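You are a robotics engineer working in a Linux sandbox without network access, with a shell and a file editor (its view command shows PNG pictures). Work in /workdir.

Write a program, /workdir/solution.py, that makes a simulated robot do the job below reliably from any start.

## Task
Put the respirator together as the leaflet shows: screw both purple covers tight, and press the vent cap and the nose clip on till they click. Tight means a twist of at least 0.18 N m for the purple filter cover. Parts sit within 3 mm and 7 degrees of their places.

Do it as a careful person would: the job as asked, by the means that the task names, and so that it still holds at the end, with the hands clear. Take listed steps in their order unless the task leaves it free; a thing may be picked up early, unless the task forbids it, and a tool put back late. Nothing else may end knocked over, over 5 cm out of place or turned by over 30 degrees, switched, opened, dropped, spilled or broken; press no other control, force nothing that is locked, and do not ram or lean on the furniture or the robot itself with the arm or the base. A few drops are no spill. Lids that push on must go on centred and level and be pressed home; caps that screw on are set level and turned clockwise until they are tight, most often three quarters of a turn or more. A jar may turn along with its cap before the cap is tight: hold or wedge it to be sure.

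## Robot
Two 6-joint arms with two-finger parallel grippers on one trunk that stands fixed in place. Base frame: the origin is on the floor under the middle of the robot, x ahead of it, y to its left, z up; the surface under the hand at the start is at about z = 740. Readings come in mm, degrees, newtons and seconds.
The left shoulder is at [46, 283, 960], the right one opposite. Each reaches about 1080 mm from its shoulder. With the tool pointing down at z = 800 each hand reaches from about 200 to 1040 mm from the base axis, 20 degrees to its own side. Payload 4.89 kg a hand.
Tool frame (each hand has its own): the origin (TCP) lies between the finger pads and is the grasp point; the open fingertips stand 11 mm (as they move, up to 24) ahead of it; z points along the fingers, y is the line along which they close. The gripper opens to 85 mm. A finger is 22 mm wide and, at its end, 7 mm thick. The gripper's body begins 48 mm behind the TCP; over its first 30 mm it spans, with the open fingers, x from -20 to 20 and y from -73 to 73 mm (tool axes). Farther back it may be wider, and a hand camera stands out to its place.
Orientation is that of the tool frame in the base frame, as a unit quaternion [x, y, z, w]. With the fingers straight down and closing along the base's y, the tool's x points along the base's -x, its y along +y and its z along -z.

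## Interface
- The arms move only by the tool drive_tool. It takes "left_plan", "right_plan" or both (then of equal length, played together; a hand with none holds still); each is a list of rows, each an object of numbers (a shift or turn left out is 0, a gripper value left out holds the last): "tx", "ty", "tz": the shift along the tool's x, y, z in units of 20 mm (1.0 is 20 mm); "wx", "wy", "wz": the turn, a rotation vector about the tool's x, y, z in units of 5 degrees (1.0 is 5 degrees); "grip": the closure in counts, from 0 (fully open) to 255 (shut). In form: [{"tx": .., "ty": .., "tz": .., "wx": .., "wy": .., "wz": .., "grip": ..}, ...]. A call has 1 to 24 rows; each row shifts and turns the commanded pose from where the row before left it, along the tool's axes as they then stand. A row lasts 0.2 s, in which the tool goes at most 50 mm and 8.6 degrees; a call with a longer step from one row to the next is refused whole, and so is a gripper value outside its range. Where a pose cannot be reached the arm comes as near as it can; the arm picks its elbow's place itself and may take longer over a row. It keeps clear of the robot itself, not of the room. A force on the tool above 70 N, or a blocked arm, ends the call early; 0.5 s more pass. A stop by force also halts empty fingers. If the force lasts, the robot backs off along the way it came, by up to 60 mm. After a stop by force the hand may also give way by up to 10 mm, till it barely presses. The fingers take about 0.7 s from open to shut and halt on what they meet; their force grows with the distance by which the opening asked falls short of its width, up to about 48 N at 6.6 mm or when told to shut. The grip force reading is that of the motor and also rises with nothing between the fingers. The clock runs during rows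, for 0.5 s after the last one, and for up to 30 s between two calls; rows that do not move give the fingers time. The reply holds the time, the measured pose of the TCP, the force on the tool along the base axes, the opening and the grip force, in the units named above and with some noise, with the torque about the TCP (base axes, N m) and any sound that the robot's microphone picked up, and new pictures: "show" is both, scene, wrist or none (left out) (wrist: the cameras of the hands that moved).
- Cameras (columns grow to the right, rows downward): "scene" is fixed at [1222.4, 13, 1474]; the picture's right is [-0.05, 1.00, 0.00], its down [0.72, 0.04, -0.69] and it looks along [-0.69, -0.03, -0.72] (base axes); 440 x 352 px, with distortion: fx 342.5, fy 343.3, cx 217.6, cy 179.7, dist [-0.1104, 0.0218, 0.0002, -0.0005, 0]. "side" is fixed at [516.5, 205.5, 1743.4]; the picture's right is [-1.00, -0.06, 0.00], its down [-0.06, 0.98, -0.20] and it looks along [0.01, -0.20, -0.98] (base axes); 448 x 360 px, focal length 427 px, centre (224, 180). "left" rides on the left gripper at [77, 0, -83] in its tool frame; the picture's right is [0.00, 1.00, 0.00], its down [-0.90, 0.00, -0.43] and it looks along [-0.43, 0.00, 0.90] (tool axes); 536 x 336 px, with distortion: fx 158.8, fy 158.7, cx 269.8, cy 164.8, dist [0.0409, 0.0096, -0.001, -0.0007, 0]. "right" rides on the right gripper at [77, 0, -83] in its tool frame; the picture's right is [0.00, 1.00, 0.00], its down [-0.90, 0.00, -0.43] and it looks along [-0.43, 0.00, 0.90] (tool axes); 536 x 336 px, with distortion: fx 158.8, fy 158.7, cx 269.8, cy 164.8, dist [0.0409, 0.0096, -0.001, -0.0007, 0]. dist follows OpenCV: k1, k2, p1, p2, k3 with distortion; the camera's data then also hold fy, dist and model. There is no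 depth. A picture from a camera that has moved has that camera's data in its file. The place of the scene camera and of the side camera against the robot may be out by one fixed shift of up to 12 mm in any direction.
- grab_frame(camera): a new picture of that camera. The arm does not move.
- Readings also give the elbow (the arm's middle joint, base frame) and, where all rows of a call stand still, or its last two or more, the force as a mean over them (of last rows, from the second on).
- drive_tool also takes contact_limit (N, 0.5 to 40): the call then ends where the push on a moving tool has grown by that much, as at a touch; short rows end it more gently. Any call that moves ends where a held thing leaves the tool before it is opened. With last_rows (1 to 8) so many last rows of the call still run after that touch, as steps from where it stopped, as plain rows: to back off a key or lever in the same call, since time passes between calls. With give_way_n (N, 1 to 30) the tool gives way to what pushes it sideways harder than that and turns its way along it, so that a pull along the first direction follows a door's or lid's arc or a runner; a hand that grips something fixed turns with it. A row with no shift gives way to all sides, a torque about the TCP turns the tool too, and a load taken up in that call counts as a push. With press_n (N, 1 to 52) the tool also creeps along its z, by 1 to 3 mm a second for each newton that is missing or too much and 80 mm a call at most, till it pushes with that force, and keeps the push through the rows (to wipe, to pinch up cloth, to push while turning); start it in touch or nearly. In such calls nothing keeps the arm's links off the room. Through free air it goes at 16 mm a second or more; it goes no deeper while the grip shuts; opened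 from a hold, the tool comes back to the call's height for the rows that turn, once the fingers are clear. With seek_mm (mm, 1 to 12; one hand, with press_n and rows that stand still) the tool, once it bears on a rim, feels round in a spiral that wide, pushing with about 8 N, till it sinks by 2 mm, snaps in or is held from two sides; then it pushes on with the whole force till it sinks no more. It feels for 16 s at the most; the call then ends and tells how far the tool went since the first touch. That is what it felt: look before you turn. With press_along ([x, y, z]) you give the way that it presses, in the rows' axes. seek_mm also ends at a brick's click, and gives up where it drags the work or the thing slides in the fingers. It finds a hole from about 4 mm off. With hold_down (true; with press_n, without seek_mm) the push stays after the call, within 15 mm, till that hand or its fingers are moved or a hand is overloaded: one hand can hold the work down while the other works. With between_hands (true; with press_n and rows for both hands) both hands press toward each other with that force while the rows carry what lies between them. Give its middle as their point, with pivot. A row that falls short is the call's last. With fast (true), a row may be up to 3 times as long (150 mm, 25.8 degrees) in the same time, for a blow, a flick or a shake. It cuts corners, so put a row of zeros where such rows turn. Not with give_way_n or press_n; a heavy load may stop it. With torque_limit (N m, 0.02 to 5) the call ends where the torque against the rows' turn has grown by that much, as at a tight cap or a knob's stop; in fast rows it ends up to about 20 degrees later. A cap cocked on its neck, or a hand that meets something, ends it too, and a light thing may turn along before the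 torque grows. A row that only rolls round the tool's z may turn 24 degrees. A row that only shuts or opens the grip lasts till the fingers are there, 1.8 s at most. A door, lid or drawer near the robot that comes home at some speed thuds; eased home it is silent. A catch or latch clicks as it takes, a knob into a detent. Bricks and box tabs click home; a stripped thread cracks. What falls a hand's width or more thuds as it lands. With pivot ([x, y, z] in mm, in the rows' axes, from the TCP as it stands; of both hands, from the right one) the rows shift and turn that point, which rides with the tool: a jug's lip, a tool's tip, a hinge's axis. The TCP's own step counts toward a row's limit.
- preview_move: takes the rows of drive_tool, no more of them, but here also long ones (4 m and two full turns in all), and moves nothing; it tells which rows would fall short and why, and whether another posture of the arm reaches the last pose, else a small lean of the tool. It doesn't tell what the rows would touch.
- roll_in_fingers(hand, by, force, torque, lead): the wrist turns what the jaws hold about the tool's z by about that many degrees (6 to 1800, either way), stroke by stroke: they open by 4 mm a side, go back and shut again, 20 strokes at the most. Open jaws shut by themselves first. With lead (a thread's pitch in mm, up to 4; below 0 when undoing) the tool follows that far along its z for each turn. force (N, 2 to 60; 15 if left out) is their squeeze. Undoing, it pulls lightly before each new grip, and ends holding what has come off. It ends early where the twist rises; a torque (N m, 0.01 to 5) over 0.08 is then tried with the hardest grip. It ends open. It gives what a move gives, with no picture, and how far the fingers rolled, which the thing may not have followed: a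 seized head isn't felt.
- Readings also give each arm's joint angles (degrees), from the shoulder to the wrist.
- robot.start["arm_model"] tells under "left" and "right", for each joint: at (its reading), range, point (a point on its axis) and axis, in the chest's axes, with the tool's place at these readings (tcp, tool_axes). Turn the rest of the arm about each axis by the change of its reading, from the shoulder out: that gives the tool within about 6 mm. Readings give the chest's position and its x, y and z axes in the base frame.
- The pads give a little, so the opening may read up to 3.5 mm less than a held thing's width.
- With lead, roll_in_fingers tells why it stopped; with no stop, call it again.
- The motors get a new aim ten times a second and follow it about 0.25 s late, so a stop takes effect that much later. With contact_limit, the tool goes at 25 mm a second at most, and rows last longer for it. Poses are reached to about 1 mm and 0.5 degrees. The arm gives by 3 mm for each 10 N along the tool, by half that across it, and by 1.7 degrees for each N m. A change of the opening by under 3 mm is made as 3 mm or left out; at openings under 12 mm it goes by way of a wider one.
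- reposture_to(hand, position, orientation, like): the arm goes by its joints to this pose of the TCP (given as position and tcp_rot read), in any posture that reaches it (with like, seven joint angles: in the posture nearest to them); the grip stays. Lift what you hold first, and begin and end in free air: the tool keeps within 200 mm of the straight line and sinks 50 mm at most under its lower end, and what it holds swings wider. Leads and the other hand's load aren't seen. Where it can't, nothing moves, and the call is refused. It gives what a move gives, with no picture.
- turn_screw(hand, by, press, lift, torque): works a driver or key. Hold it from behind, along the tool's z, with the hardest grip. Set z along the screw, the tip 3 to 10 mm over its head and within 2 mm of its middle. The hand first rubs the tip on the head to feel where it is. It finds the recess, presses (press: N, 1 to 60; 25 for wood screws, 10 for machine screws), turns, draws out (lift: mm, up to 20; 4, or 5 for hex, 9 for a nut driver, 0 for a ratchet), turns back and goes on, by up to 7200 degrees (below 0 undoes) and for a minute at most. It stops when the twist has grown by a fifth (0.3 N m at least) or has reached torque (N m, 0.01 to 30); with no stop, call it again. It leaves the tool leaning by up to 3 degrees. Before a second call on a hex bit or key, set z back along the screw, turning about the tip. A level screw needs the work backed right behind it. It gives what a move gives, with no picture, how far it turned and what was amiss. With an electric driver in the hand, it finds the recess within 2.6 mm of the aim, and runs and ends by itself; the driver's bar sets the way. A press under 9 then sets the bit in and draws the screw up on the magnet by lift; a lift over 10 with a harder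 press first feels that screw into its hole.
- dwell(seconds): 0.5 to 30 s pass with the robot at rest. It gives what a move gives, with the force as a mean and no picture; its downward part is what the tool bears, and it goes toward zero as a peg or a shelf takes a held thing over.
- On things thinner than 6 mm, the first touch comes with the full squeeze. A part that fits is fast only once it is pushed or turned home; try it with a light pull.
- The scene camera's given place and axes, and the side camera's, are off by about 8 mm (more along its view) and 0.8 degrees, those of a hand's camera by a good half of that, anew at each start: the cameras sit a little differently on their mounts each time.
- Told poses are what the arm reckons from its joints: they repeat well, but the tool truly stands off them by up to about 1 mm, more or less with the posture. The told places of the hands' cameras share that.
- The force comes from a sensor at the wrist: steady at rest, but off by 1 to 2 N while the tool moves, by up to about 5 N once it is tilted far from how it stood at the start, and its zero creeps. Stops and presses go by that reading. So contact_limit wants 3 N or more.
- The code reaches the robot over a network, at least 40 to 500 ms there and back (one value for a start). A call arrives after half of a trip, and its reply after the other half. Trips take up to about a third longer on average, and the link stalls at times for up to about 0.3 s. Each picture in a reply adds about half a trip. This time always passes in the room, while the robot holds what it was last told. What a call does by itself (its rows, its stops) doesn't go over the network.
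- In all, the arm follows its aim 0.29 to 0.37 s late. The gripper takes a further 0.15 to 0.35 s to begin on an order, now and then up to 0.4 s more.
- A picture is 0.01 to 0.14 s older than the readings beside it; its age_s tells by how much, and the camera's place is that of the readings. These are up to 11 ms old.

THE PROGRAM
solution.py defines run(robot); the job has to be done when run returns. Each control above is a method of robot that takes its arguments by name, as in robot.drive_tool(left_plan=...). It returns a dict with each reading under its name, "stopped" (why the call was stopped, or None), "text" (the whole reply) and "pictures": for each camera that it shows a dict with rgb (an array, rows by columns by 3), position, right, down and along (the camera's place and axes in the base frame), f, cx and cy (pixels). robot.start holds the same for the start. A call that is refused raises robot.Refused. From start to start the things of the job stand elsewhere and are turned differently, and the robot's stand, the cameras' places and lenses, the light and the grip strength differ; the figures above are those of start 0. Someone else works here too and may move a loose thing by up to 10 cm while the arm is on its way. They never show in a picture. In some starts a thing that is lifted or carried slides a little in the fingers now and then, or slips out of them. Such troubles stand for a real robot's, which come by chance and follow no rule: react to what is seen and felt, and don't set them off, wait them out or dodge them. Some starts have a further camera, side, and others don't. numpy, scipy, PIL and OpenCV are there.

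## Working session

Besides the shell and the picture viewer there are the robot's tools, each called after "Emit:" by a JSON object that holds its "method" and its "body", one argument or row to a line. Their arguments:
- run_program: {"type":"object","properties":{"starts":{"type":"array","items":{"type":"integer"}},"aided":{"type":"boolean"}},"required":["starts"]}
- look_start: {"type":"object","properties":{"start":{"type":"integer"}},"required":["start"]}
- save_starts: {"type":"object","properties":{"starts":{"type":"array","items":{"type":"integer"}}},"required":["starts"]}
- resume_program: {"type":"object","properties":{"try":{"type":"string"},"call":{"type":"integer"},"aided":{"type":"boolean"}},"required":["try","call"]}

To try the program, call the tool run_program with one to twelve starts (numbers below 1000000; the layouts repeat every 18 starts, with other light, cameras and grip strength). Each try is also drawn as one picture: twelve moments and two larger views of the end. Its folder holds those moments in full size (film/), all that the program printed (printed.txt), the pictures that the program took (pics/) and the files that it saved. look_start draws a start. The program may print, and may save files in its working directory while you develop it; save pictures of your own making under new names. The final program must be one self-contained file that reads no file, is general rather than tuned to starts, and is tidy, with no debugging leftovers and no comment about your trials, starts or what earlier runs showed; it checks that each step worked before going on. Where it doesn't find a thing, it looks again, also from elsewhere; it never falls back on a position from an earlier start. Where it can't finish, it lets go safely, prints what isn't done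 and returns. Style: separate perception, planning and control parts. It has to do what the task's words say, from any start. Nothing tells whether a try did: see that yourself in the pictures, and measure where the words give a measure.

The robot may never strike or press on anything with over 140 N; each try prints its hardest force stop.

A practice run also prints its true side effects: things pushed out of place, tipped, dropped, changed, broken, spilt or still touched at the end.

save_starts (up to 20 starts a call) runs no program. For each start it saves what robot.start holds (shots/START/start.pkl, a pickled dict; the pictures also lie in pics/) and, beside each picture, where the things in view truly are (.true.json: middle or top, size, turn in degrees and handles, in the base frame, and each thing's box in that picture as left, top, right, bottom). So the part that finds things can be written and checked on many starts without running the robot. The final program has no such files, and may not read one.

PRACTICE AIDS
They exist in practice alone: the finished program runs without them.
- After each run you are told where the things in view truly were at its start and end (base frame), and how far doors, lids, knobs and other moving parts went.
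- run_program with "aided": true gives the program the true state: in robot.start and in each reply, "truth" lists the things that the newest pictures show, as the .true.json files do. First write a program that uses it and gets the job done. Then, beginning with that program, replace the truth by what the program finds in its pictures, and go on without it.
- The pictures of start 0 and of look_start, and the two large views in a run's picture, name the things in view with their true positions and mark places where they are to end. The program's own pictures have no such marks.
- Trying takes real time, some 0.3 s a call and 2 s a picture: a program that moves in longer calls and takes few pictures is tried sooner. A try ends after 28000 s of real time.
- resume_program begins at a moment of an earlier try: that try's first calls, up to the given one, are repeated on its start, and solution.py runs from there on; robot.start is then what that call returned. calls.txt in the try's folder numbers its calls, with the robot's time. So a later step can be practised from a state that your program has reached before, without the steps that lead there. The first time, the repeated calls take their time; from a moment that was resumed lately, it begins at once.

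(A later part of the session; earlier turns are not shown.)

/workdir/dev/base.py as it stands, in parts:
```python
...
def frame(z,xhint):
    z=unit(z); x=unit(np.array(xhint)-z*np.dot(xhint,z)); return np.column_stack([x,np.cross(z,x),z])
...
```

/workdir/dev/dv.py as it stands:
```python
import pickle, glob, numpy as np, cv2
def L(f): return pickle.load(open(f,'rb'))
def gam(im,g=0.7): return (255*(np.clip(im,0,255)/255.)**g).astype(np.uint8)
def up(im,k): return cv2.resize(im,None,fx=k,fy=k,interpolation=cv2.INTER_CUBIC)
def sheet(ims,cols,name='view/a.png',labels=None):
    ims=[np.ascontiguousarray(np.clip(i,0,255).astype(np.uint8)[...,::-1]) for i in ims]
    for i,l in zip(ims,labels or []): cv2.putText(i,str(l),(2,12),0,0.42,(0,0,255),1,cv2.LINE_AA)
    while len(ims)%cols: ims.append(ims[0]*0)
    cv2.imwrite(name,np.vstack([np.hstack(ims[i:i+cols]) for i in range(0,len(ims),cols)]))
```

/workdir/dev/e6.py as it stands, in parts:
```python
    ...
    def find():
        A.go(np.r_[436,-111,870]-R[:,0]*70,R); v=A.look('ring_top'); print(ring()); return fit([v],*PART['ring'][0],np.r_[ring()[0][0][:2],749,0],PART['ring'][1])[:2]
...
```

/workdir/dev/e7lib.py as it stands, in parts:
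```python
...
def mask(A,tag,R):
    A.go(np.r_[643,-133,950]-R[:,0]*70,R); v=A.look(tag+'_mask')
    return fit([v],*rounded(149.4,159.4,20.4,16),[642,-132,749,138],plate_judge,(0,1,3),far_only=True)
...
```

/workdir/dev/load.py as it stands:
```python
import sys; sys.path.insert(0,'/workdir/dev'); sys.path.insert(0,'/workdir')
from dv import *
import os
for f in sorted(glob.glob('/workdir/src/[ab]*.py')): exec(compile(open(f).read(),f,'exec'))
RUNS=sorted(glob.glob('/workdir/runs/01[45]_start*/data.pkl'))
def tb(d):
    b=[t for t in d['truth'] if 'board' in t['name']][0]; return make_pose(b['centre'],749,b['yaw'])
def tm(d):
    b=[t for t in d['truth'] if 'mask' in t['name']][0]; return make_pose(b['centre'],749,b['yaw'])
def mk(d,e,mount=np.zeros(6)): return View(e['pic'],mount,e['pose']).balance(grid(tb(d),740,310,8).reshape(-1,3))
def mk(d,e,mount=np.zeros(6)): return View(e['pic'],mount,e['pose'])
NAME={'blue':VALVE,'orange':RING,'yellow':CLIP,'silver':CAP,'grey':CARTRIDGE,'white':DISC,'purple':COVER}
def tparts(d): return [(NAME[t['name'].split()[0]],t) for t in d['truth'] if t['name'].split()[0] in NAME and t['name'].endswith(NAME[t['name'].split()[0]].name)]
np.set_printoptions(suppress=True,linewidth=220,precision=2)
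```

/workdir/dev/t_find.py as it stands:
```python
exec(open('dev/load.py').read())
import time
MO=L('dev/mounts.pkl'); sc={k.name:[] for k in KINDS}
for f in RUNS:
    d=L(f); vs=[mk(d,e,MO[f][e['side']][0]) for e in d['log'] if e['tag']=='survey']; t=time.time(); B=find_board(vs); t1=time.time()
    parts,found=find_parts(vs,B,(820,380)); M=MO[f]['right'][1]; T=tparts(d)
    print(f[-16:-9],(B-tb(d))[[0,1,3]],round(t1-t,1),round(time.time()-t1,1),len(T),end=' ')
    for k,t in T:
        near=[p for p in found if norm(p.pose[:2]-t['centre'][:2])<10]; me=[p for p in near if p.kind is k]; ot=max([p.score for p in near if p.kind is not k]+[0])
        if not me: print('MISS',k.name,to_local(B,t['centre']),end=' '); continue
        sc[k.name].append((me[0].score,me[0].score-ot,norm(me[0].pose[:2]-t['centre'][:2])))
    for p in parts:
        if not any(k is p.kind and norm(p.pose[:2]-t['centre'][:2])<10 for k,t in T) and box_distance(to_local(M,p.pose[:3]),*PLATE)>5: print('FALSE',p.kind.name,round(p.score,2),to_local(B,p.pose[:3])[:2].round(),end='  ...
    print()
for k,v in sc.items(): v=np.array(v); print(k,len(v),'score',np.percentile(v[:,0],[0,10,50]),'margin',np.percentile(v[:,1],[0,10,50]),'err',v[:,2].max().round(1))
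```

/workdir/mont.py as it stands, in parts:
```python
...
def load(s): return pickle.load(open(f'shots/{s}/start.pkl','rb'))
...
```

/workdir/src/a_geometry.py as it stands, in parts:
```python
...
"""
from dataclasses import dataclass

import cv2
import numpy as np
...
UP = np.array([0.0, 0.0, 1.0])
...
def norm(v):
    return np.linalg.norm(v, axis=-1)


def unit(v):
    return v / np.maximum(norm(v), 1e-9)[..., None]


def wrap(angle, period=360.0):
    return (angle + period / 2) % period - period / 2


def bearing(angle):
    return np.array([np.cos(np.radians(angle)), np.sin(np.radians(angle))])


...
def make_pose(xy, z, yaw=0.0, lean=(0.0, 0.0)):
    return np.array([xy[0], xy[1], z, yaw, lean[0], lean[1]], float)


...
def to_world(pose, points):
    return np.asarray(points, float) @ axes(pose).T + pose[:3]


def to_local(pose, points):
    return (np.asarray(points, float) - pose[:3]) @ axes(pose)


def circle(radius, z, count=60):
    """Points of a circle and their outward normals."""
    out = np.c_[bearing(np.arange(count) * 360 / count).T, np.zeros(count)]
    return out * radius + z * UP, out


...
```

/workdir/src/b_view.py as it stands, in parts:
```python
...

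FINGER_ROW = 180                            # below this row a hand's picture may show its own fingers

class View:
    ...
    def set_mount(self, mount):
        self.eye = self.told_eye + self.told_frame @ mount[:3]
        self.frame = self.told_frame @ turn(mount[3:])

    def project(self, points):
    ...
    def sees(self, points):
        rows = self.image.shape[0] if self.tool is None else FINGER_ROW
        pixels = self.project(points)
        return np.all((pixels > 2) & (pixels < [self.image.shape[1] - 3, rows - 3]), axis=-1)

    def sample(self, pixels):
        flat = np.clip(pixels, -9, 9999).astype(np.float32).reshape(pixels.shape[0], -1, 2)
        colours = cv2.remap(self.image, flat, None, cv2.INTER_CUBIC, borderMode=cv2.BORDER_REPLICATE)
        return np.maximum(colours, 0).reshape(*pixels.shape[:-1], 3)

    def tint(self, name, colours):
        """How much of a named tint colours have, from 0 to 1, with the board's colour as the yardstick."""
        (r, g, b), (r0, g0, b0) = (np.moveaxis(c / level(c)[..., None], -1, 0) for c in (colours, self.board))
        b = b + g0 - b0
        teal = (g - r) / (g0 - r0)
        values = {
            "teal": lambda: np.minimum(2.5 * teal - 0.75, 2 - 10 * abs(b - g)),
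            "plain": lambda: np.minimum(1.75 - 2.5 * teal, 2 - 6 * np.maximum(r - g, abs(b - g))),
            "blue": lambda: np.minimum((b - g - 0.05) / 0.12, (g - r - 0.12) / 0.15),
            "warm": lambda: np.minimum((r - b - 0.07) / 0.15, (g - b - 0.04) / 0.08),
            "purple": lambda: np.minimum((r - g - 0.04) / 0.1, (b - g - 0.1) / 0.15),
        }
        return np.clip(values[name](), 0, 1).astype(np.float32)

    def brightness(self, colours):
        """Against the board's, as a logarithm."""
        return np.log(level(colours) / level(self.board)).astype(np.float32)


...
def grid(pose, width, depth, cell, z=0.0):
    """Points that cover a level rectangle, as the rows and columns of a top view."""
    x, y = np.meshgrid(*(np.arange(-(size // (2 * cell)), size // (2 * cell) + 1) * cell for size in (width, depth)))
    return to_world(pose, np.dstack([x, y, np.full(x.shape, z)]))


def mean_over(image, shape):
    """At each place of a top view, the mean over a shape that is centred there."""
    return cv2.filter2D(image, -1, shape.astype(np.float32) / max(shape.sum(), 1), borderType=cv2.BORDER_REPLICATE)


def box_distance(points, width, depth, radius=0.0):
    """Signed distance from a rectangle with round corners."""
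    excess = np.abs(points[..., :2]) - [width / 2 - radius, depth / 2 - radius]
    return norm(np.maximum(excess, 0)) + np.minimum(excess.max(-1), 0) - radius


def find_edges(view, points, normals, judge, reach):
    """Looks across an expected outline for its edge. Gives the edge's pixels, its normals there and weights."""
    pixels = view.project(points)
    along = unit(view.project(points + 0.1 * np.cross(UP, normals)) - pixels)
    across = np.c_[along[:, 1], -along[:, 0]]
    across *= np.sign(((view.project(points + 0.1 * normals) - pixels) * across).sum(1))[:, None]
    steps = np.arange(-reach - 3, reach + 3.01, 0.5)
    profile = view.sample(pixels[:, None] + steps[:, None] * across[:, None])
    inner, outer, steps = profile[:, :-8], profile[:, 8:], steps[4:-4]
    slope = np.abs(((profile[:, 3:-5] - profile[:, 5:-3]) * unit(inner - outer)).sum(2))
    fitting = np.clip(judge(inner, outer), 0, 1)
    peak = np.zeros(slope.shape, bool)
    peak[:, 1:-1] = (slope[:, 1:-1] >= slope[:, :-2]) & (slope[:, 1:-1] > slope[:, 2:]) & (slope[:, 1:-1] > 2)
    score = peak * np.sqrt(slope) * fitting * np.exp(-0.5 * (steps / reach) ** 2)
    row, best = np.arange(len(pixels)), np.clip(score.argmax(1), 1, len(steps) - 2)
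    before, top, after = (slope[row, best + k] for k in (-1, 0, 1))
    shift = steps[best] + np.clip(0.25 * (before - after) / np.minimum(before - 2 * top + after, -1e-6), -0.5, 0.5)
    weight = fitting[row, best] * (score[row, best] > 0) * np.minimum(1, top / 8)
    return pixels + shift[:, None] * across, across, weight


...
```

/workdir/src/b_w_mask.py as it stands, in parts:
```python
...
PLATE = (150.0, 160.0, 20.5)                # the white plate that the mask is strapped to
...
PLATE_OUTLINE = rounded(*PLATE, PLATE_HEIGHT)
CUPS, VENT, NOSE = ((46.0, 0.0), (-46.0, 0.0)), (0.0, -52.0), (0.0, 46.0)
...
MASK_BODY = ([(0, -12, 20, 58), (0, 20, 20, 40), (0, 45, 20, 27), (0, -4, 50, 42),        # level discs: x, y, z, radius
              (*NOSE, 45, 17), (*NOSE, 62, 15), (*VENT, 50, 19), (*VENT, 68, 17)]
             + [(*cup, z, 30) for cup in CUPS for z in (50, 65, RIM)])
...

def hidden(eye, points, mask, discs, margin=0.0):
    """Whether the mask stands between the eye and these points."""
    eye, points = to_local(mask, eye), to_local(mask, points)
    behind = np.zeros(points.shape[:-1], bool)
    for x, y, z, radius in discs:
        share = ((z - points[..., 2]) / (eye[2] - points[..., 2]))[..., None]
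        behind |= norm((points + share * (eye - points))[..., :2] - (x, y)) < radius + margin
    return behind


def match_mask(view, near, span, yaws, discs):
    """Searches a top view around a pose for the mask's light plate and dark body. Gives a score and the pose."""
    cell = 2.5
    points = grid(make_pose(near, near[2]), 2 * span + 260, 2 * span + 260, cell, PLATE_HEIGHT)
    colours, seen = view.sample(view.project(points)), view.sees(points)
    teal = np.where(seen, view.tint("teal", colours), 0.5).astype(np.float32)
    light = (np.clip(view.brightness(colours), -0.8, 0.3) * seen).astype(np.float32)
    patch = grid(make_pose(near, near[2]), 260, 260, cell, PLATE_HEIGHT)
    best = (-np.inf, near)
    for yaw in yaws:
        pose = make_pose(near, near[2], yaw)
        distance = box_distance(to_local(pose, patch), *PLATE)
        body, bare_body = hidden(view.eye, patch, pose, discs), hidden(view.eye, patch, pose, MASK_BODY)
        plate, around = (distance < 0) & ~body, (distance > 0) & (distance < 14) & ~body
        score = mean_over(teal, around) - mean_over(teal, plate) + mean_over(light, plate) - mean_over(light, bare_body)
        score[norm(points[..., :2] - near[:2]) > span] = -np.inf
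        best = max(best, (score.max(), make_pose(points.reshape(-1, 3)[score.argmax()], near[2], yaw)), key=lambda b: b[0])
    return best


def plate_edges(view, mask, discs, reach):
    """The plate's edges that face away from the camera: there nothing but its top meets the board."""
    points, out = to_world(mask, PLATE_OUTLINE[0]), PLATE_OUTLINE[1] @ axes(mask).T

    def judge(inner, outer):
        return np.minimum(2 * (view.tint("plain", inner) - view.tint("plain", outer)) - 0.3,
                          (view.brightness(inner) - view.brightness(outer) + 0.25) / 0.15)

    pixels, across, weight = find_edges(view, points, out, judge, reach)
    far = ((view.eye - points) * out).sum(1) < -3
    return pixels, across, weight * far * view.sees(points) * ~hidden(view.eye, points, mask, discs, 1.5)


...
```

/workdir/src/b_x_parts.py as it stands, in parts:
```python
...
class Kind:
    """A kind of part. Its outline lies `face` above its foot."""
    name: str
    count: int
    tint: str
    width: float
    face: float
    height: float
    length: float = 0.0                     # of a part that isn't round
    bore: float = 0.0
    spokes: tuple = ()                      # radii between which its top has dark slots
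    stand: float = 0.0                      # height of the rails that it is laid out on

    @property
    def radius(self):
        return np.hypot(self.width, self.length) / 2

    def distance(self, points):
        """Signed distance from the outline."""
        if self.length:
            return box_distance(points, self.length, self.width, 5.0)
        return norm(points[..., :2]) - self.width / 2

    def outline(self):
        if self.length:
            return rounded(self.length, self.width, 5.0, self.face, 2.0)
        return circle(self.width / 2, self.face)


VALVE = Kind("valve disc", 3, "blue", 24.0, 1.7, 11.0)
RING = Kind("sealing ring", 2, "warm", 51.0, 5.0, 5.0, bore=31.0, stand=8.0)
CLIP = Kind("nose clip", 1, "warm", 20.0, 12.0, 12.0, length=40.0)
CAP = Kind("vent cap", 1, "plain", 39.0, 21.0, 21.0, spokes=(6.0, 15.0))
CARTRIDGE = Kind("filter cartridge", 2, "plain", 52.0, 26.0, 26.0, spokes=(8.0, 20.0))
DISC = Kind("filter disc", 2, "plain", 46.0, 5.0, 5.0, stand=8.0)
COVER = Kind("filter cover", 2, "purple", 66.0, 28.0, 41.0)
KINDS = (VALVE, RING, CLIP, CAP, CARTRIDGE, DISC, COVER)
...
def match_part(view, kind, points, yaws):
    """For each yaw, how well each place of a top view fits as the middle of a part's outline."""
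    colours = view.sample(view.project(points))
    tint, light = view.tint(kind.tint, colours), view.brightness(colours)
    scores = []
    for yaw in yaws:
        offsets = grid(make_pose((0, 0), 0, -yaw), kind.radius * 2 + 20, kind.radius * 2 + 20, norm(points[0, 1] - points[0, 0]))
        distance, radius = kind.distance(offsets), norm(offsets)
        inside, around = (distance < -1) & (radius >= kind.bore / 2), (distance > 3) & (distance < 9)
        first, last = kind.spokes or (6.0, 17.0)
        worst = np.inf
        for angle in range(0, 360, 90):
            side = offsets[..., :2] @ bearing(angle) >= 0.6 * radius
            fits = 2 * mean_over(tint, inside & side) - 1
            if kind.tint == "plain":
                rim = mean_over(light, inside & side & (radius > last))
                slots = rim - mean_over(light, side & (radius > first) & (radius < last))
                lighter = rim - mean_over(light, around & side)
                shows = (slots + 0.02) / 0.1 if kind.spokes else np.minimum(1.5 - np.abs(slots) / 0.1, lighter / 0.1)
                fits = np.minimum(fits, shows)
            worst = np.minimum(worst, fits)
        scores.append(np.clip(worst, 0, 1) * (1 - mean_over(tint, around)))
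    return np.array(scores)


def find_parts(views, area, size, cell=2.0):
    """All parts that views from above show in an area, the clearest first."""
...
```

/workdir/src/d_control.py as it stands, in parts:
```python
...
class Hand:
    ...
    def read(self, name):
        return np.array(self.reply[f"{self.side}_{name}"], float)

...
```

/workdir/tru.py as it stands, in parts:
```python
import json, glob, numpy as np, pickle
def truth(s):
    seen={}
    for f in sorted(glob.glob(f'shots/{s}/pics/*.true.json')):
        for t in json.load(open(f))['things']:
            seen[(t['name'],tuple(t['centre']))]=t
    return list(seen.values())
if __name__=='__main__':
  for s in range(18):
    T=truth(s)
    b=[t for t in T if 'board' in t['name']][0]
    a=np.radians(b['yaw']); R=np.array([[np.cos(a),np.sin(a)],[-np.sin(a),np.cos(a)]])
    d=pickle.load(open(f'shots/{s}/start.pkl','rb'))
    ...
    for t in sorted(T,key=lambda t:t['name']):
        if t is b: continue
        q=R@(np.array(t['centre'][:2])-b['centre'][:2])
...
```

```bash
cd /workdir; cat > dev/t_tilt.py <<'E'
exec(open('dev/load.py').read())
MO=L('dev/mounts.pkl'); ims=[]
for f in RUNS:
    d=L(f); es=[e for e in d['log'] if e['tag']=='tilted']
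    if not es: continue
    es=[e for e in d['log'] if e['tag'] in('top','tilted') and e['at']==es[0]['at']]
    print(f,[t for k,t in tparts(d) if t['tilt']>10],to_local(tb(d),es[0]['at']))
    for e in (es+es)[:5]:
        v=mk(d,e,MO[f][e['side']][0]); g=grid(make_pose(e['at'],749,-135),60,60,.25,2)
        ims.append(gam(v.sample(v.project(g)),.8)[::-1])
sheet(ims,5)
from tru import truth
for s in range(18):
    T=truth(s); b=[t for t in T if 'board' in t['name']][0]; B=make_pose(b['centre'],749,b['yaw'])
    print(s,[(t['name'],to_local(B,t['centre'])[:2].round().tolist(),t['size']) for t in T if t['name'].split()[-1] not in('disc','ring','clip','cap','cartridge','cover','board','leaflet','mask')],[to_local(B,t['centre'])[:2].round() for t in T if 'mask' in t['name']])
E
python3 dev/t_tilt.py
```

```text
/workdir/runs/014_start19/data.pkl [{'name': 'blue valve disc', 'centre': [454.0, -58.0, 751.0], 'size': [24.0, 24.0, 11.0], 'yaw': 72.0, 'tilt': 37, 'foot_top_z': [737.0, 766.0]}] [ 200.11 -170.41    2.  ]
/workdir/runs/014_start26/data.pkl [{'name': 'blue valve disc', 'centre': [493.0, -18.0, 752.0], 'size': [24.0, 24.0, 11.0], 'yaw': -119.0, 'tilt': 47, 'foot_top_z': [737.0, 767.0]}] [  87.68 -169.71    3.  ]
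/workdir/runs/015_start28/data.pkl [{'name': 'blue valve disc', 'centre': [565.0, 125.0, 751.0], 'size': [24.0, 24.0, 11.0], 'yaw': 63.0, 'tilt': 35, 'foot_top_z': [737.0, 764.0]}] [  -7.78 -171.83    2.  ]
/workdir/runs/015_start32/data.pkl [{'name': 'blue valve disc', 'centre': [468.0, -40.0, 750.0], 'size': [24.0, 24.0, 11.0], 'yaw': 130.0, 'tilt': 28, 'foot_top_z': [740.0, 761.0]}] [ 127.28 -173.95    1.  ]
0 [] [array([19., 66.])]
1 [] [array([-44.,  51.])]
2 [] [array([ 0., 49.])]
3 [] [array([ 0., 49.])]
4 [] [array([ 1., 50.])]
5 [] [array([-24.,  68.])]
6 [] [array([13., 75.])]
7 [] [array([ 0., 49.])]
8 [] [array([ 0., 49.])]
9 [] [array([ 0., 51.])]
10 [] [array([ 0., 49.])]
11 [] [array([ 0., 51.])]
12 [] [array([ 0., 49.])]
13 [] [array([-22.,  23.])]
14 [] [array([ 0., 49.])]
15 [] [array([ 1., 50.])]
16 [] [array([ 0., 49.])]
17 [] [array([-1., 50.])]
```

View /workdir/view/a.png

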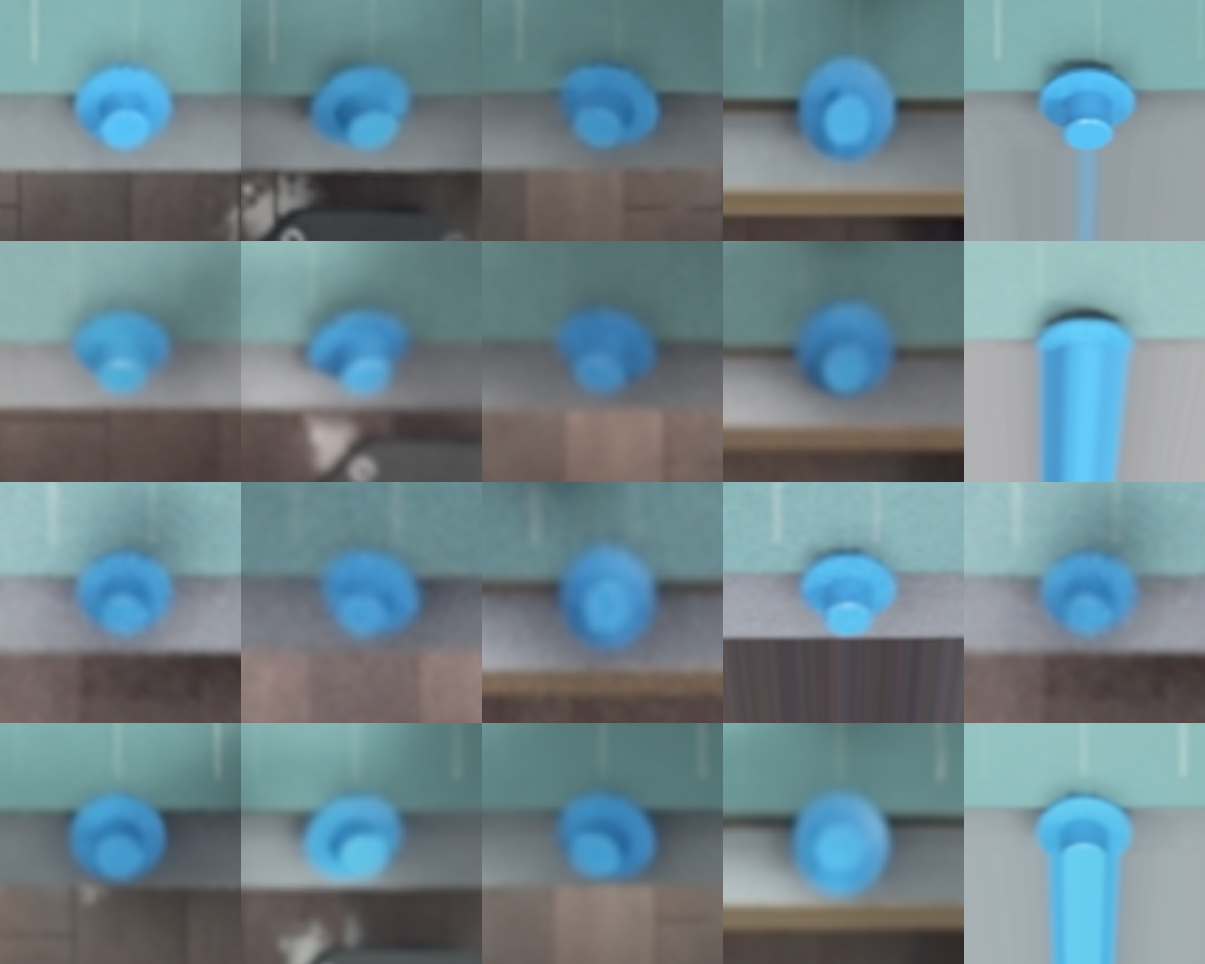

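```bash
cd /workdir; python3 - <<'E'
s=open('src/b_view.py').read()
a=s.index('def find_edges')
s=s[:a]+'''class Edges:
    """The edges that a view shows near an outline, which is given as points and normals in a thing's own frame.

    `judge` rates the colours on the inner and outer side of an edge; `reach` is how many pixels off it may lie.
    """

    def __init__(self, view, pose, points, normals, judge, reach, usable):
        self.view, self.points = view, points
        pixels, ahead, outside = (view.project(to_world(pose, points + 0.1 * shift))
                                  for shift in (0, np.cross(UP, normals), normals))
        self.across = unit(ahead - pixels)[:, ::-1] * [1, -1]
        self.across *= np.sign(((outside - pixels) * self.across).sum(1))[:, None]
        steps = np.arange(-reach - 3, reach + 3.01, 0.5)
        profile = view.sample(pixels[:, None] + steps[:, None] * self.across[:, None])
        inner, outer, steps = profile[:, :-8], profile[:, 8:], steps[4:-4]
        slope = np.abs(((profile[:, 3:-5] - profile[:, 5:-3]) * unit(inner - outer)).sum(2))
        fitting = np.clip(judge(inner, outer), 0, 1)
        peak = np.zeros(slope.shape, bool)
        peak[:, 1:-1] = (slope[:, 1:-1] >= slope[:, :-2]) & (slope[:, 1:-1] > slope[:, 2:]) & (slope[:, 1:-1] > 2)
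        score = peak * np.sqrt(slope) * fitting * np.exp(-0.5 * (steps / reach) ** 2)
        row, best = np.arange(len(pixels)), np.clip(score.argmax(1), 1, len(steps) - 2)
        before, top, after = (slope[row, best + k] for k in (-1, 0, 1))
        shift = steps[best] + np.clip(0.25 * (before - after) / np.minimum(before - 2 * top + after, -1e-6), -0.5, 0.5)
        self.pixels = pixels + shift[:, None] * self.across
        self.weight = fitting[row, best] * (score[row, best] > 0) * np.minimum(1, top / 8) * usable

    def offsets(self, pose):
        return ((self.view.project(to_world(pose, self.points)) - self.pixels) * self.across).sum(1)

    def misfit(self, pose):
        return (self.offsets(pose) * self.weight)[self.weight > 0]

    def share(self, pose):
        """Part of the outline that lies on an edge."""
        return np.mean((self.weight > 0.2) & (np.abs(self.offsets(pose)) < 0.7))


def fit_outline(views, pose, find, free, reaches=(3.0, 2.0, 1.5)):
    """Moves the free values of a pose till the edges that `find` gives fit. Also tells each view's share."""
    pose = pose.copy()
    for reach in reaches:
        edges = [find(view, pose, reach) for view in views]

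        def residuals(change):
            trial = pose.copy()
            trial[free] += change
            return np.concatenate([edge.misfit(trial) for edge in edges] + [0.01 * change])

        pose[free] += least_squares(residuals, np.zeros(len(free)), loss="cauchy", f_scale=0.2 * reach).x
    return pose, np.array([edge.share(pose) for edge in edges])


def hidden(eye, points, discs, margin=0.0):
    """Whether level discs (x, y, z, radius) stand between the eye and these points."""
    behind = np.zeros(points.shape[:-1], bool)
    for x, y, z, radius in discs:
        share = ((z - points[..., 2]) / (eye[2] - points[..., 2]))[..., None]
        behind |= (norm((points + share * (eye - points))[..., :2] - (x, y)) < radius + margin) & (share[..., 0] > 0)
    return behind
'''
open('src/b_view.py','w').write(s)
s=open('src/b_w_mask.py').read()
a=s.index('def hidden'); b=s.index('def match_mask')
s=s[:a]+s[b:]
s=s.replace('''        distance = box_distance(to_local(pose, patch), *PLATE)
        body, bare_body = hidden(view.eye, patch, pose, discs), hidden(view.eye, patch, pose, MASK_BODY)
''','''        eye, local = to_local(pose, view.eye), to_local(pose, patch)
        distance, body, bare_body = box_distance(local, *PLATE), hidden(eye, local, discs), hidden(eye, local, MASK_BODY)
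''')
a=s.index('def plate_edges')
s=s[:a]+'''def plate_edges(view, mask, reach, discs):
    """The plate's edges that face away from the camera: there nothing but its top meets the board."""
    def judge(inner, outer):
        return np.minimum(2 * (view.tint("plain", inner) - view.tint("plain", outer)) - 0.3,
                          (view.brightness(inner) - view.brightness(outer) + 0.25) / 0.15)

    (points, normals), eye = PLATE_OUTLINE, to_local(mask, view.eye)
    usable = (((eye - points) * normals).sum(1) < -3) & view.sees(to_world(mask, points)) & ~hidden(eye, points, discs, 1.5)
    return Edges(view, mask, points, normals, judge, reach, usable)


def fit_mask(view, mask, discs):
    pose, shares = fit_outline([view], mask, partial(plate_edges, discs=discs), [0, 1, 3])
    return pose, shares[0]


def calibrate(views, mask, discs):
    """Finds how a hand's camera sits on its mount, and the mask's pose, from several views of the plate."""
    yaws = mask[3] + np.arange(-9, 10, 3)
    edges = [plate_edges(view, fit_mask(view, match_mask(view, mask, 35, yaws, discs)[1], discs)[0], 2.0, discs)
             for view in views]

    def placed(values):
        for view in views:
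            view.set_mount(values[:6])
        return mask + [values[6], values[7], 0, values[8], 0, 0]

    def residuals(values):
        pose = placed(values)
        return np.concatenate([edge.misfit(pose) for edge in edges] + [0.05 * values[:6]])

    values = np.zeros(9)
    for scale in (3.0, 0.6, 0.3):
        values = least_squares(residuals, values, loss="cauchy", f_scale=scale).x
        edges = [plate_edges(view, placed(values), 1.5 + scale / 2, discs) for view in views]
    return values[:6], placed(values), np.array([edge.share(placed(values)) for edge in edges])


def pin_contrast(view, mask):
    """How clearly the mask's two nose pins and its vent post stand out as light spots."""
    contrast = 0.0
    for spot in ((-9.0, NOSE[1], 67.0), (9.0, NOSE[1], 67.0), (*VENT, 75.0)):
        middle, around = (view.brightness(view.sample(view.project(to_world(mask, circle(radius, 0, 12)[0] + spot))))
                          for radius in (1.0, 6.0))
        contrast += np.clip(middle.mean() - np.median(around), -0.3, 0.3)
    return contrast
'''
open('src/b_w_mask.py','w').write(s)
s=open('src/a_geometry.py').read()
s=s.replace("from dataclasses import dataclass\n","from dataclasses import dataclass\nfrom functools import partial\n")
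open('src/a_geometry.py','w').write(s)
s=open('src/b_x_parts.py').read()
s=s.replace("    stand: float = 0.0 ","    knob: float = 0.0                       # width of what rises above the outline\n    stand: float = 0.0 ")
s=s.replace('24.0, 1.7, 11.0)','24.0, 1.7, 11.0, knob=12.0)').replace('66.0, 28.0, 41.0)','66.0, 28.0, 41.0, knob=48.0)')
s+='''

def part_edges(view, pose, reach, kind):
    """A part's silhouette: its foot where its side faces the camera, and its face elsewhere."""
    def judge(inner, outer):
        differs = 1 - view.tint(kind.tint, outer)
        if kind.tint == "plain":
            differs = np.maximum(differs, (view.brightness(inner) - view.brightness(outer) - 0.05) / 0.15)
        return 2 * view.tint(kind.tint, inner) * np.minimum(differs, 1) - 0.3

    (points, normals), eye = kind.outline(), to_local(pose, view.eye)
    points[((eye - points) * normals).sum(1) > 0, 2] = 0
    knob = [(0, 0, z, kind.knob / 2) for z in np.linspace(kind.face + 1, kind.height, 3) if kind.knob]
    return Edges(view, pose, points, normals, judge, reach, ~hidden(eye, points, knob, 1.5))


def fit_part(views, kind, pose, free):
    return fit_outline(views, pose, partial(part_edges, kind=kind), free + [3] * bool(kind.length))
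'''
open('src/b_x_parts.py','w').write(s)
E
cat > dev/t_fit.py <<'E'
exec(open('dev/load.py').read())
MO=L('dev/mounts.pkl'); res={k.name:[] for k in KINDS}
for f in RUNS:
    d=L(f); B=tb(d)
    for side in('right','left'):
        vs=[mk(d,e,MO[f][side][0]) for e in d['log'] if e['tag']=='plate' and e['side']==side]; m=MO[f][side][1]
        print(np.array([np.mean([pin_contrast(v,m+[0,0,0,k,0,0]) for v in vs]) for k in(0,90,180,270)]),end=' ')
    print()
    for e in d['log']:
        if e['tag']!='top': continue
        k,t=[(k,t) for k,t in tparts(d) if norm(np.array(t['centre'])-e['at'])<5][0]
        v=mk(d,e,MO[f][e['side']][0])
        if t['tilt']>10:
            vs=[v]+[mk(d,x,MO[f][x['side']][0]) for x in d['log'] if x['tag']=='tilted']
            for sub in ([0,1],[0,1,2],list(range(len(vs)))):
              for lean in ((0,0),35*bearing(-45)):
                p,q=fit_part([vs[i] for i in sub],k,make_pose(t['centre'],747,0,lean),[0,1,2,4,5]); print('   tilted',t['tilt'],(to_world(p,[0,0,5.5])-t['centre']),norm(p[4:]).round(1),np.degrees(np.arctan2(p[5],p[4])).round(),q)
            continue
        ps,_=find_parts([v],make_pose(e['at'],749,30),(60,60)); ps=[p for p in ps if p.kind is k]
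        if not ps: print('miss',k.name); continue
        p,q=fit_part([v],k,ps[0].pose,[0,1]); p2,q2=fit_part([v],k,p,[0,1,2])
        res[k.name].append([*(p[:2]-t['centre'][:2]),ps[0].score,q[0],p2[2]-p[2],q2[0],wrap(p[3]-t['yaw'],180) if k.length else 0])
for k,r in res.items(): r=np.array(r); print(k,'dx dy score share dz share2 yaw\n',np.percentile(r,[0,50,100],axis=0),r.std(0))
E
python3 dev/t_fit.py
```

```text
[ 0.9  -0.16  0.24 -0.09] [ 0.9  -0.11  0.08 -0.12] 
   tilted 37 [-0.47 -0.9  -0.39] 42.5 -44.0 [0.77 0.77]
   tilted 37 [-0.51 -0.91 -0.36] 42.4 -43.0 [0.77 0.77]
   tilted 37 [-0.26 -0.76  0.17] 43.1 -45.0 [0.77 0.75 0.73]
   tilted 37 [-0.26 -0.77  0.18] 42.9 -45.0 [0.77 0.75 0.75]
   tilted 37 [ 1.   -2.56  3.28] 5.3 1.0 [0.32 0.23 0.35 0.8  0.37]
   tilted 37 [-0.31 -0.81  0.36] 42.7 -45.0 [0.77 0.75 0.75 1.   0.53]
[ 0.9  -0.14  0.2  -0.16] [ 0.9  -0.16  0.12 -0.12] 
   tilted 47 [-0.49 -0.42 -3.02] 48.3 -43.0 [0.77 0.72]
   tilted 47 [-0.42 -0.31 -2.84] 48.3 -44.0 [0.78 0.75]
   tilted 47 [-0.29 -0.29 -1.81] 49.0 -43.0 [0.78 0.7  0.73]
   tilted 47 [-0.32 -0.3  -1.57] 49.0 -43.0 [0.78 0.77 0.73]
   tilted 47 [-0.3  -0.27 -1.18] 48.7 -44.0 [0.78 0.73 0.75 0.8  0.27]
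   tilted 47 [-0.38 -0.3  -1.27] 49.2 -43.0 [0.78 0.7  0.73 0.83 0.38]
[ 0.9  -0.16  0.1  -0.11] [ 0.9  -0.15  0.21 -0.16] 
[ 0.9  -0.11  0.03 -0.17] [ 0.9  -0.1   0.09 -0.15] 
miss valve disc
[ 0.9  -0.15  0.13 -0.15] [ 0.9  -0.18  0.16 -0.17] 
[ 0.9  -0.13  0.14 -0.09] [ 0.9  -0.15  0.22 -0.15] 
   tilted 35 [-1.26 -0.41 -0.74] 40.6 -44.0 [0.73 0.75]
   tilted 35 [-1.24 -0.36 -0.77] 40.4 -44.0 [0.77 0.75]
   tilted 35 [-1.27 -0.43 -0.36] 39.4 -45.0 [0.72 0.73 0.98]
   tilted 35 [-1.24 -0.43 -0.41] 39.3 -45.0 [0.7  0.73 1.  ]
   tilted 35 [-1.36 -0.43 -0.3 ] 39.5 -44.0 [0.73 0.75 1.   0.6 ]
   tilted 35 [-1.33 -0.42 -0.33] 39.5 -45.0 [0.68 0.75 0.98 0.62]
[ 0.9  -0.26  0.15 -0.29] [ 0.9  -0.24  0.07 -0.25] 
[ 0.9  -0.12  0.17 -0.15] [ 0.9  -0.15  0.1  -0.15] 
   tilted 28 [-0.58  1.22  0.21] 33.3 -42.0 [0.75 0.75]
   tilted 28 [-0.57  1.24  0.2 ] 33.6 -42.0 [0.75 0.75]
   tilted 28 [-0.54  1.18 -0.03] 32.6 -43.0 [0.75 0.73 0.67]
   tilted 28 [-0.54  1.19  0.04] 32.9 -43.0 [0.77 0.73 0.68]
   tilted 28 [-0.43  1.19 -0.  ] 32.1 -46.0 [0.77 0.73 0.7  1.   0.47]
   tilted 28 [-0.47  1.22 -0.  ] 32.8 -46.0 [0.78 0.73 0.7  1.   0.47]
[ 0.9  -0.15  0.21 -0.15] [ 0.9  -0.17  0.21 -0.19] 
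[ 0.9  -0.13  0.15 -0.09] [ 0.9  -0.15  0.15 -0.11] 
[ 0.9  -0.23  0.13 -0.31] [ 0.9  -0.17  0.11 -0.24] 
[ 0.9  -0.13  0.12 -0.13] [ 0.9  -0.13  0.18 -0.14] 
miss valve disc
valve disc dx dy score share dz share2 yaw
 [[-0.97 -0.95  0.34  0.83 -0.31  0.82  0.  ]
 [ 0.06  0.15  0.99  1.    0.66  1.    0.  ]
 [ 0.89  1.33  1.    1.    2.02  1.    0.  ]] [0.56 0.61 0.18 0.05 0.59 0.05 0.  ]
sealing ring dx dy score share dz share2 yaw
 [[-1.25 -1.58  0.3   0.73  0.99  1.    0.  ]
 [ 0.01  0.08  0.97  1.    1.73  1.    0.  ]
 [ 1.42  1.57  1.    1.    3.06  1.    0.  ]] [0.61 0.72 0.14 0.05 0.42 0.   0.  ]
nose clip dx dy score share dz share2 yaw
 [[-1.03 -1.1   0.99  0.54 -3.45  0.62 -0.69]
 [-0.21  0.34  1.    0.98 -1.53  1.   -0.01]
 [ 0.78  1.66  1.    1.    3.11  1.    0.61]] [0.59 0.78 0.   0.12 1.56 0.1  0.38]
vent cap dx dy score share dz share2 yaw
 [[-1.23 -0.62  0.52  0.9  -2.92  0.95  0.  ]
 [-0.03  0.12  1.    0.98 -2.13  1.    0.  ]
 [ 1.1   1.04  1.    1.   -0.46  1.    0.  ]] [0.52 0.54 0.18 0.03 0.76 0.02 0.  ]
filter cartridge dx dy score share dz share2 yaw
 [[-1.38 -0.97  0.58  0.85 -0.06  0.83  0.  ]
 [ 0.07  0.35  1.    1.    0.61  1.    0.  ]
 [ 0.98  1.32  1.    1.    1.17  1.    0.  ]] [0.56 0.62 0.12 0.03 0.32 0.03 0.  ]
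filter disc dx dy score share dz share2 yaw
 [[-1.3  -0.97  0.96  0.95 -1.42  0.98  0.  ]
 [-0.19  0.11  1.    1.   -0.17  1.    0.  ]
 [ 0.92  1.65  1.    1.    1.17  1.    0.  ]] [0.64 0.67 0.01 0.01 0.72 0.   0.  ]
filter cover dx dy score share dz share2 yaw
 [[-1.79 -1.2   0.85  0.52 -3.33  0.72  0.  ]
 [ 0.02 -0.19  0.97  0.78 -1.2   0.91  0.  ]
 [ 1.26  1.32  1.    0.97  3.04  1.    0.  ]] [0.6  0.75 0.04 0.1  1.62 0.07 0.  ]
```

```bash
cd /workdir; cat > dev/t_fit2.py <<'E'
exec(open('dev/load.py').read())
MO=L('dev/mounts.pkl'); ims=[]; lab=[]
def draw(v,k,p,size=90,n=300):
    g=grid(p,size,size,size/n,k.face); im=np.ascontiguousarray(gam(v.sample(v.project(g)),.8))[:n,:n].copy(); e=part_edges(v,p,2.0,k)
    px=v.project(g[:n,:n]).reshape(-1,2)
    for a,w in zip(e.pixels,e.weight):
        i=norm(px-a).argmin(); cv2.circle(im,(int(i%n),int(i//n)),1,(255,0,0) if w>.2 else (0,0,0),-1)
    for a in v.project(to_world(p,e.points)):
        i=norm(px-a).argmin(); im[i//n,i%n]=(255,255,0)
    return im[::-1]
for f in RUNS:
    d=L(f); B=tb(d)
    for e in d['log']:
        if e['tag']!='top': continue
        k,t=[(k,t) for k,t in tparts(d) if norm(np.array(t['centre'])-e['at'])<5][0]
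        v=mk(d,e,MO[f][e['side']][0])
        if t['tilt']>10: continue
        ps,_=find_parts([v],make_pose(e['at'],749,30),(60,60)); ps=[p for p in ps if p.kind is k]
        p,q=fit_part([v],k,ps[0].pose if ps else make_pose(e['at'],749),[0,1])
        if not ps or ps[0].score<.55 or q[0]<.68:
            ims.append(draw(v,k,p)); lab.append((round(float(ps[0].score),2) if ps else 0,round(float(q[0]),2),int(norm((v.eye-p[:3])[:2])),int(v.eye[2]-749)))
print(len(ims)); sheet(ims[:20],5,labels=lab)
E
python3 dev/t_fit2.py
```

```text
11
```

View /workdir/view/a.png

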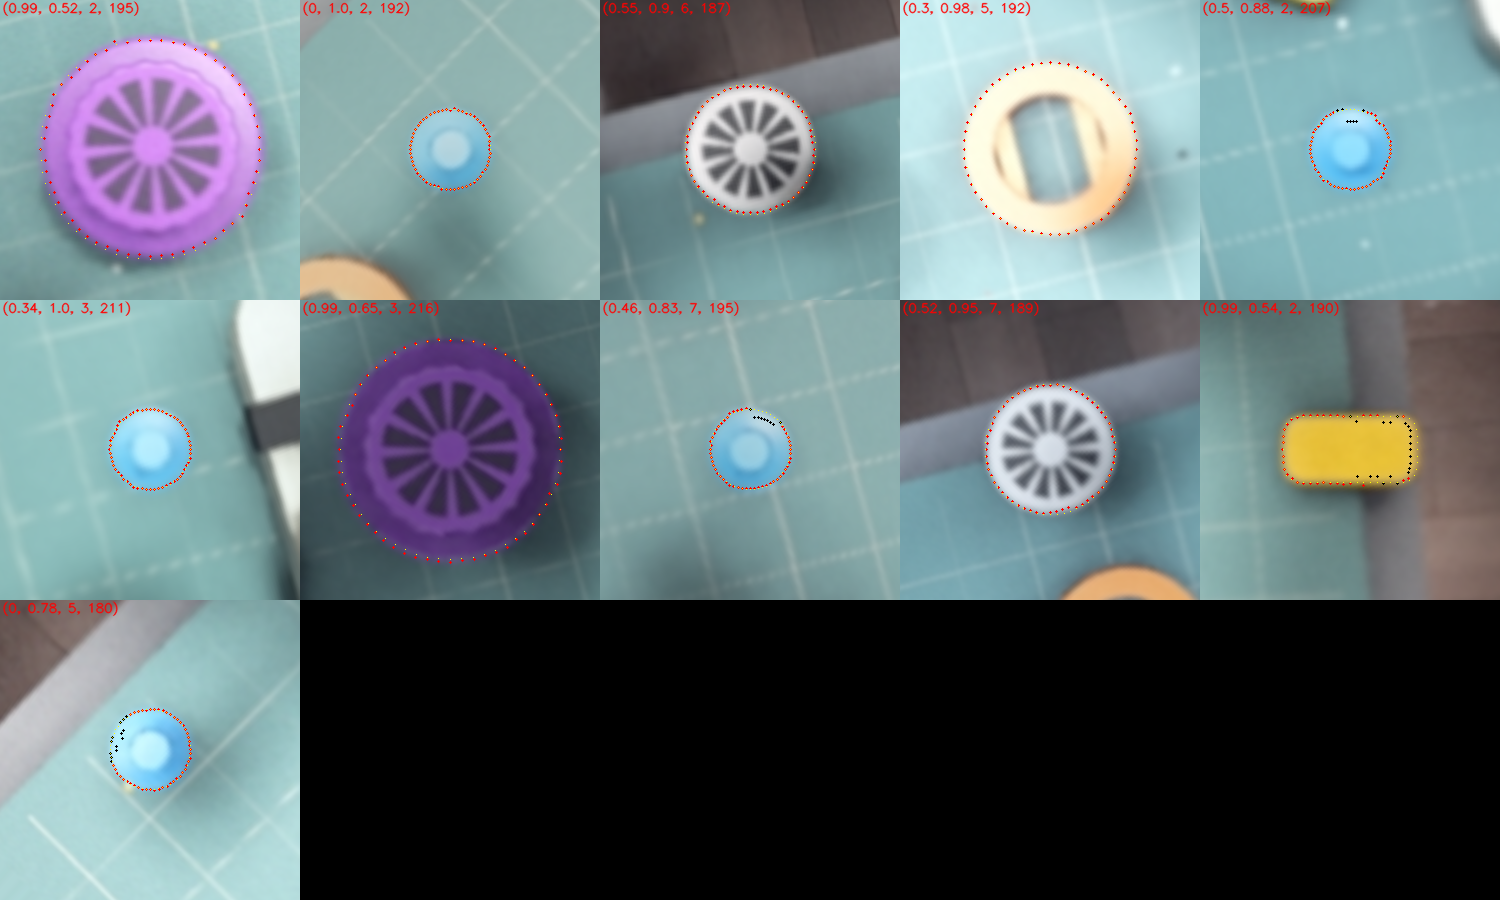

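```bash
cd /workdir; python3 - <<'E'
s=open('src/b_view.py').read()
s=s.replace('np.minimum((b - g - 0.05) / 0.12, (g - r - 0.12) / 0.15)','np.minimum((b - g - 0.04) / 0.08, (g - r - 0.1) / 0.1)')
s=s.replace('np.minimum((r - b - 0.07) / 0.15, (g - b - 0.04) / 0.08)','np.minimum((r - b - 0.05) / 0.1, (g - b - 0.03) / 0.06)')
s=s.replace('''    """Moves the free values of a pose till''','''    """Moves a pose along the rows of `free` till''')
s=s.replace('''            trial = pose.copy()
            trial[free] += change
            return np.concatenate([edge.misfit(trial) for edge in edges] + [0.01 * change])

        pose[free] += least_squares(residuals, np.zeros(len(free)), loss="cauchy", f_scale=0.2 * reach).x''','''            return np.concatenate([edge.misfit(pose + change @ free) for edge in edges] + [0.01 * change])

        pose = pose + least_squares(residuals, np.zeros(len(free)), loss="cauchy", f_scale=0.2 * reach).x @ free''')
s=s.replace('''share."""
    pose = pose.copy()
''','''share."""
''')
s=s.replace('''FINGER_ROW = 180 ''','''X, Y, Z, YAW, LEAN_X, LEAN_Y = np.eye(6)    # the ways in which a pose can change
FINGER_ROW = 180 ''')
open('src/b_view.py','w').write(s)
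s=open('src/b_w_mask.py').read()
s=s.replace("[0, 1, 3])","[X, Y, YAW])")
open('src/b_w_mask.py','w').write(s)
s=open('src/b_x_parts.py').read()
a=s.index('        first, last = kind.spokes'); b=s.index('    return np.array(scores)')
s=s[:a]+'''        fits = mean_over(tint, inside)
        if kind.tint == "plain":
            first, last = kind.spokes or (6.0, 17.0)
            for angle in range(0, 360, 90):
                side = offsets[..., :2] @ bearing(angle) >= 0.6 * radius
                rim = mean_over(light, inside & side & (radius > last))
                slots = rim - mean_over(light, side & (radius > first) & (radius < last))
                lighter = rim - mean_over(light, around & side)
                shows = (slots + 0.02) / 0.1 if kind.spokes else np.minimum(1.5 - np.abs(slots) / 0.1, lighter / 0.1)
                fits = np.min([fits, shows, 2 * mean_over(tint, inside & side) - 1], axis=0)
        scores.append(np.maximum(fits, 0) * (1 - mean_over(tint, around)))
'''+s[b:]
s=s.replace('''        differs = 1 - view.tint(kind.tint, outer)
        if kind.tint == "plain":
            differs = np.maximum(differs, (view.brightness(inner) - view.brightness(outer) - 0.05) / 0.15)
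''','''        differs = np.maximum(1 - view.tint(kind.tint, outer), (view.brightness(inner) - view.brightness(outer) - 0.05) / 0.15)
''')
s=s.replace("free + [3] * bool","free + [YAW] * bool")
s=s.replace('"warm", 51.0','"warm", 51.3').replace('20.0, 12.0, 12.0','20.0, 11.0, 12.0').replace('39.0, 21.0, 21.0','39.0, 19.5, 21.0').replace('66.0, 28.0','66.0, 26.5')
open('src/b_x_parts.py','w').write(s)
E
sed -i 's/\[0,1,2,4,5\]/[X,Y,Z,LEAN_X,LEAN_Y]/; s/,\[0,1\]); p2/,[X,Y]); p2/; s/p,\[0,1,2\])/p,[X,Y,Z])/' dev/t_fit.py; python3 dev/t_fit.py | grep -v "tilted\|^\[" ; python3 dev/t_find.py | tail -7
```

```text
valve disc dx dy score share dz share2 yaw
 [[-1.48 -0.95  0.78  0.92 -0.43  0.9   0.  ]
 [ 0.06  0.16  1.    1.    0.86  1.    0.  ]
 [ 0.88  1.33  1.    1.    2.21  1.    0.  ]] [0.6  0.63 0.04 0.03 0.62 0.03 0.  ]
sealing ring dx dy score share dz share2 yaw
 [[-1.25 -1.5   0.97  0.98 -0.05  1.    0.  ]
 [ 0.05  0.11  1.    1.    0.7   1.    0.  ]
 [ 1.41  1.5   1.    1.    2.07  1.    0.  ]] [0.62 0.72 0.01 0.   0.42 0.   0.  ]
nose clip dx dy score share dz share2 yaw
 [[-1.02 -1.13  0.96  0.98 -2.52  0.98 -0.72]
 [-0.22  0.36  1.    1.   -0.34  1.    0.04]
 [ 0.93  1.69  1.    1.    1.22  1.    0.55]] [0.61 0.8  0.01 0.01 1.   0.01 0.37]
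vent cap dx dy score share dz share2 yaw
 [[-1.23 -0.63  0.52  0.92 -1.38  0.93  0.  ]
 [-0.05  0.1   1.    1.   -0.64  1.    0.  ]
 [ 1.1   1.07  1.    1.    1.05  1.    0.  ]] [0.52 0.56 0.18 0.03 0.75 0.02 0.  ]
filter cartridge dx dy score share dz share2 yaw
 [[-1.38 -0.97  0.58  0.85 -0.06  0.83  0.  ]
 [ 0.07  0.35  1.    1.    0.61  1.    0.  ]
 [ 0.98  1.32  1.    1.    1.17  1.    0.  ]] [0.56 0.62 0.12 0.03 0.32 0.03 0.  ]
filter disc dx dy score share dz share2 yaw
 [[-1.3  -0.97  0.96  0.95 -1.42  0.98  0.  ]
 [-0.19  0.11  1.    1.   -0.17  1.    0.  ]
 [ 0.92  1.65  1.    1.    1.17  1.    0.  ]] [0.64 0.67 0.01 0.01 0.72 0.   0.  ]
filter cover dx dy score share dz share2 yaw
 [[-0.92 -1.05  0.95  0.53 -2.29  0.82  0.  ]
 [ 0.05 -0.31  0.99  0.84  0.08  0.93  0.  ]
 [ 1.17  1.41  1.    1.    4.53  1.    0.  ]] [0.52 0.68 0.02 0.13 1.9  0.05 0.  ]
valve disc 36 score [0.89 0.95 0.98] margin [0.89 0.95 0.98] err 3.4
sealing ring 24 score [0.98 0.98 0.99] margin [0.75 0.98 0.99] err 2.7
nose clip 12 score [0.79 0.87 0.99] margin [0.28 0.39 0.6 ] err 2.6
vent cap 12 score [0.28 0.39 0.97] margin [0.28 0.39 0.97] err 2.9
filter cartridge 24 score [0.39 0.59 0.96] margin [0.39 0.59 0.96] err 3.7
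filter disc 24 score [0.89 0.89 0.99] margin [0.56 0.69 0.95] err 2.6
filter cover 22 score [0.69 0.77 0.99] margin [0.69 0.77 0.99] err 8.8
```

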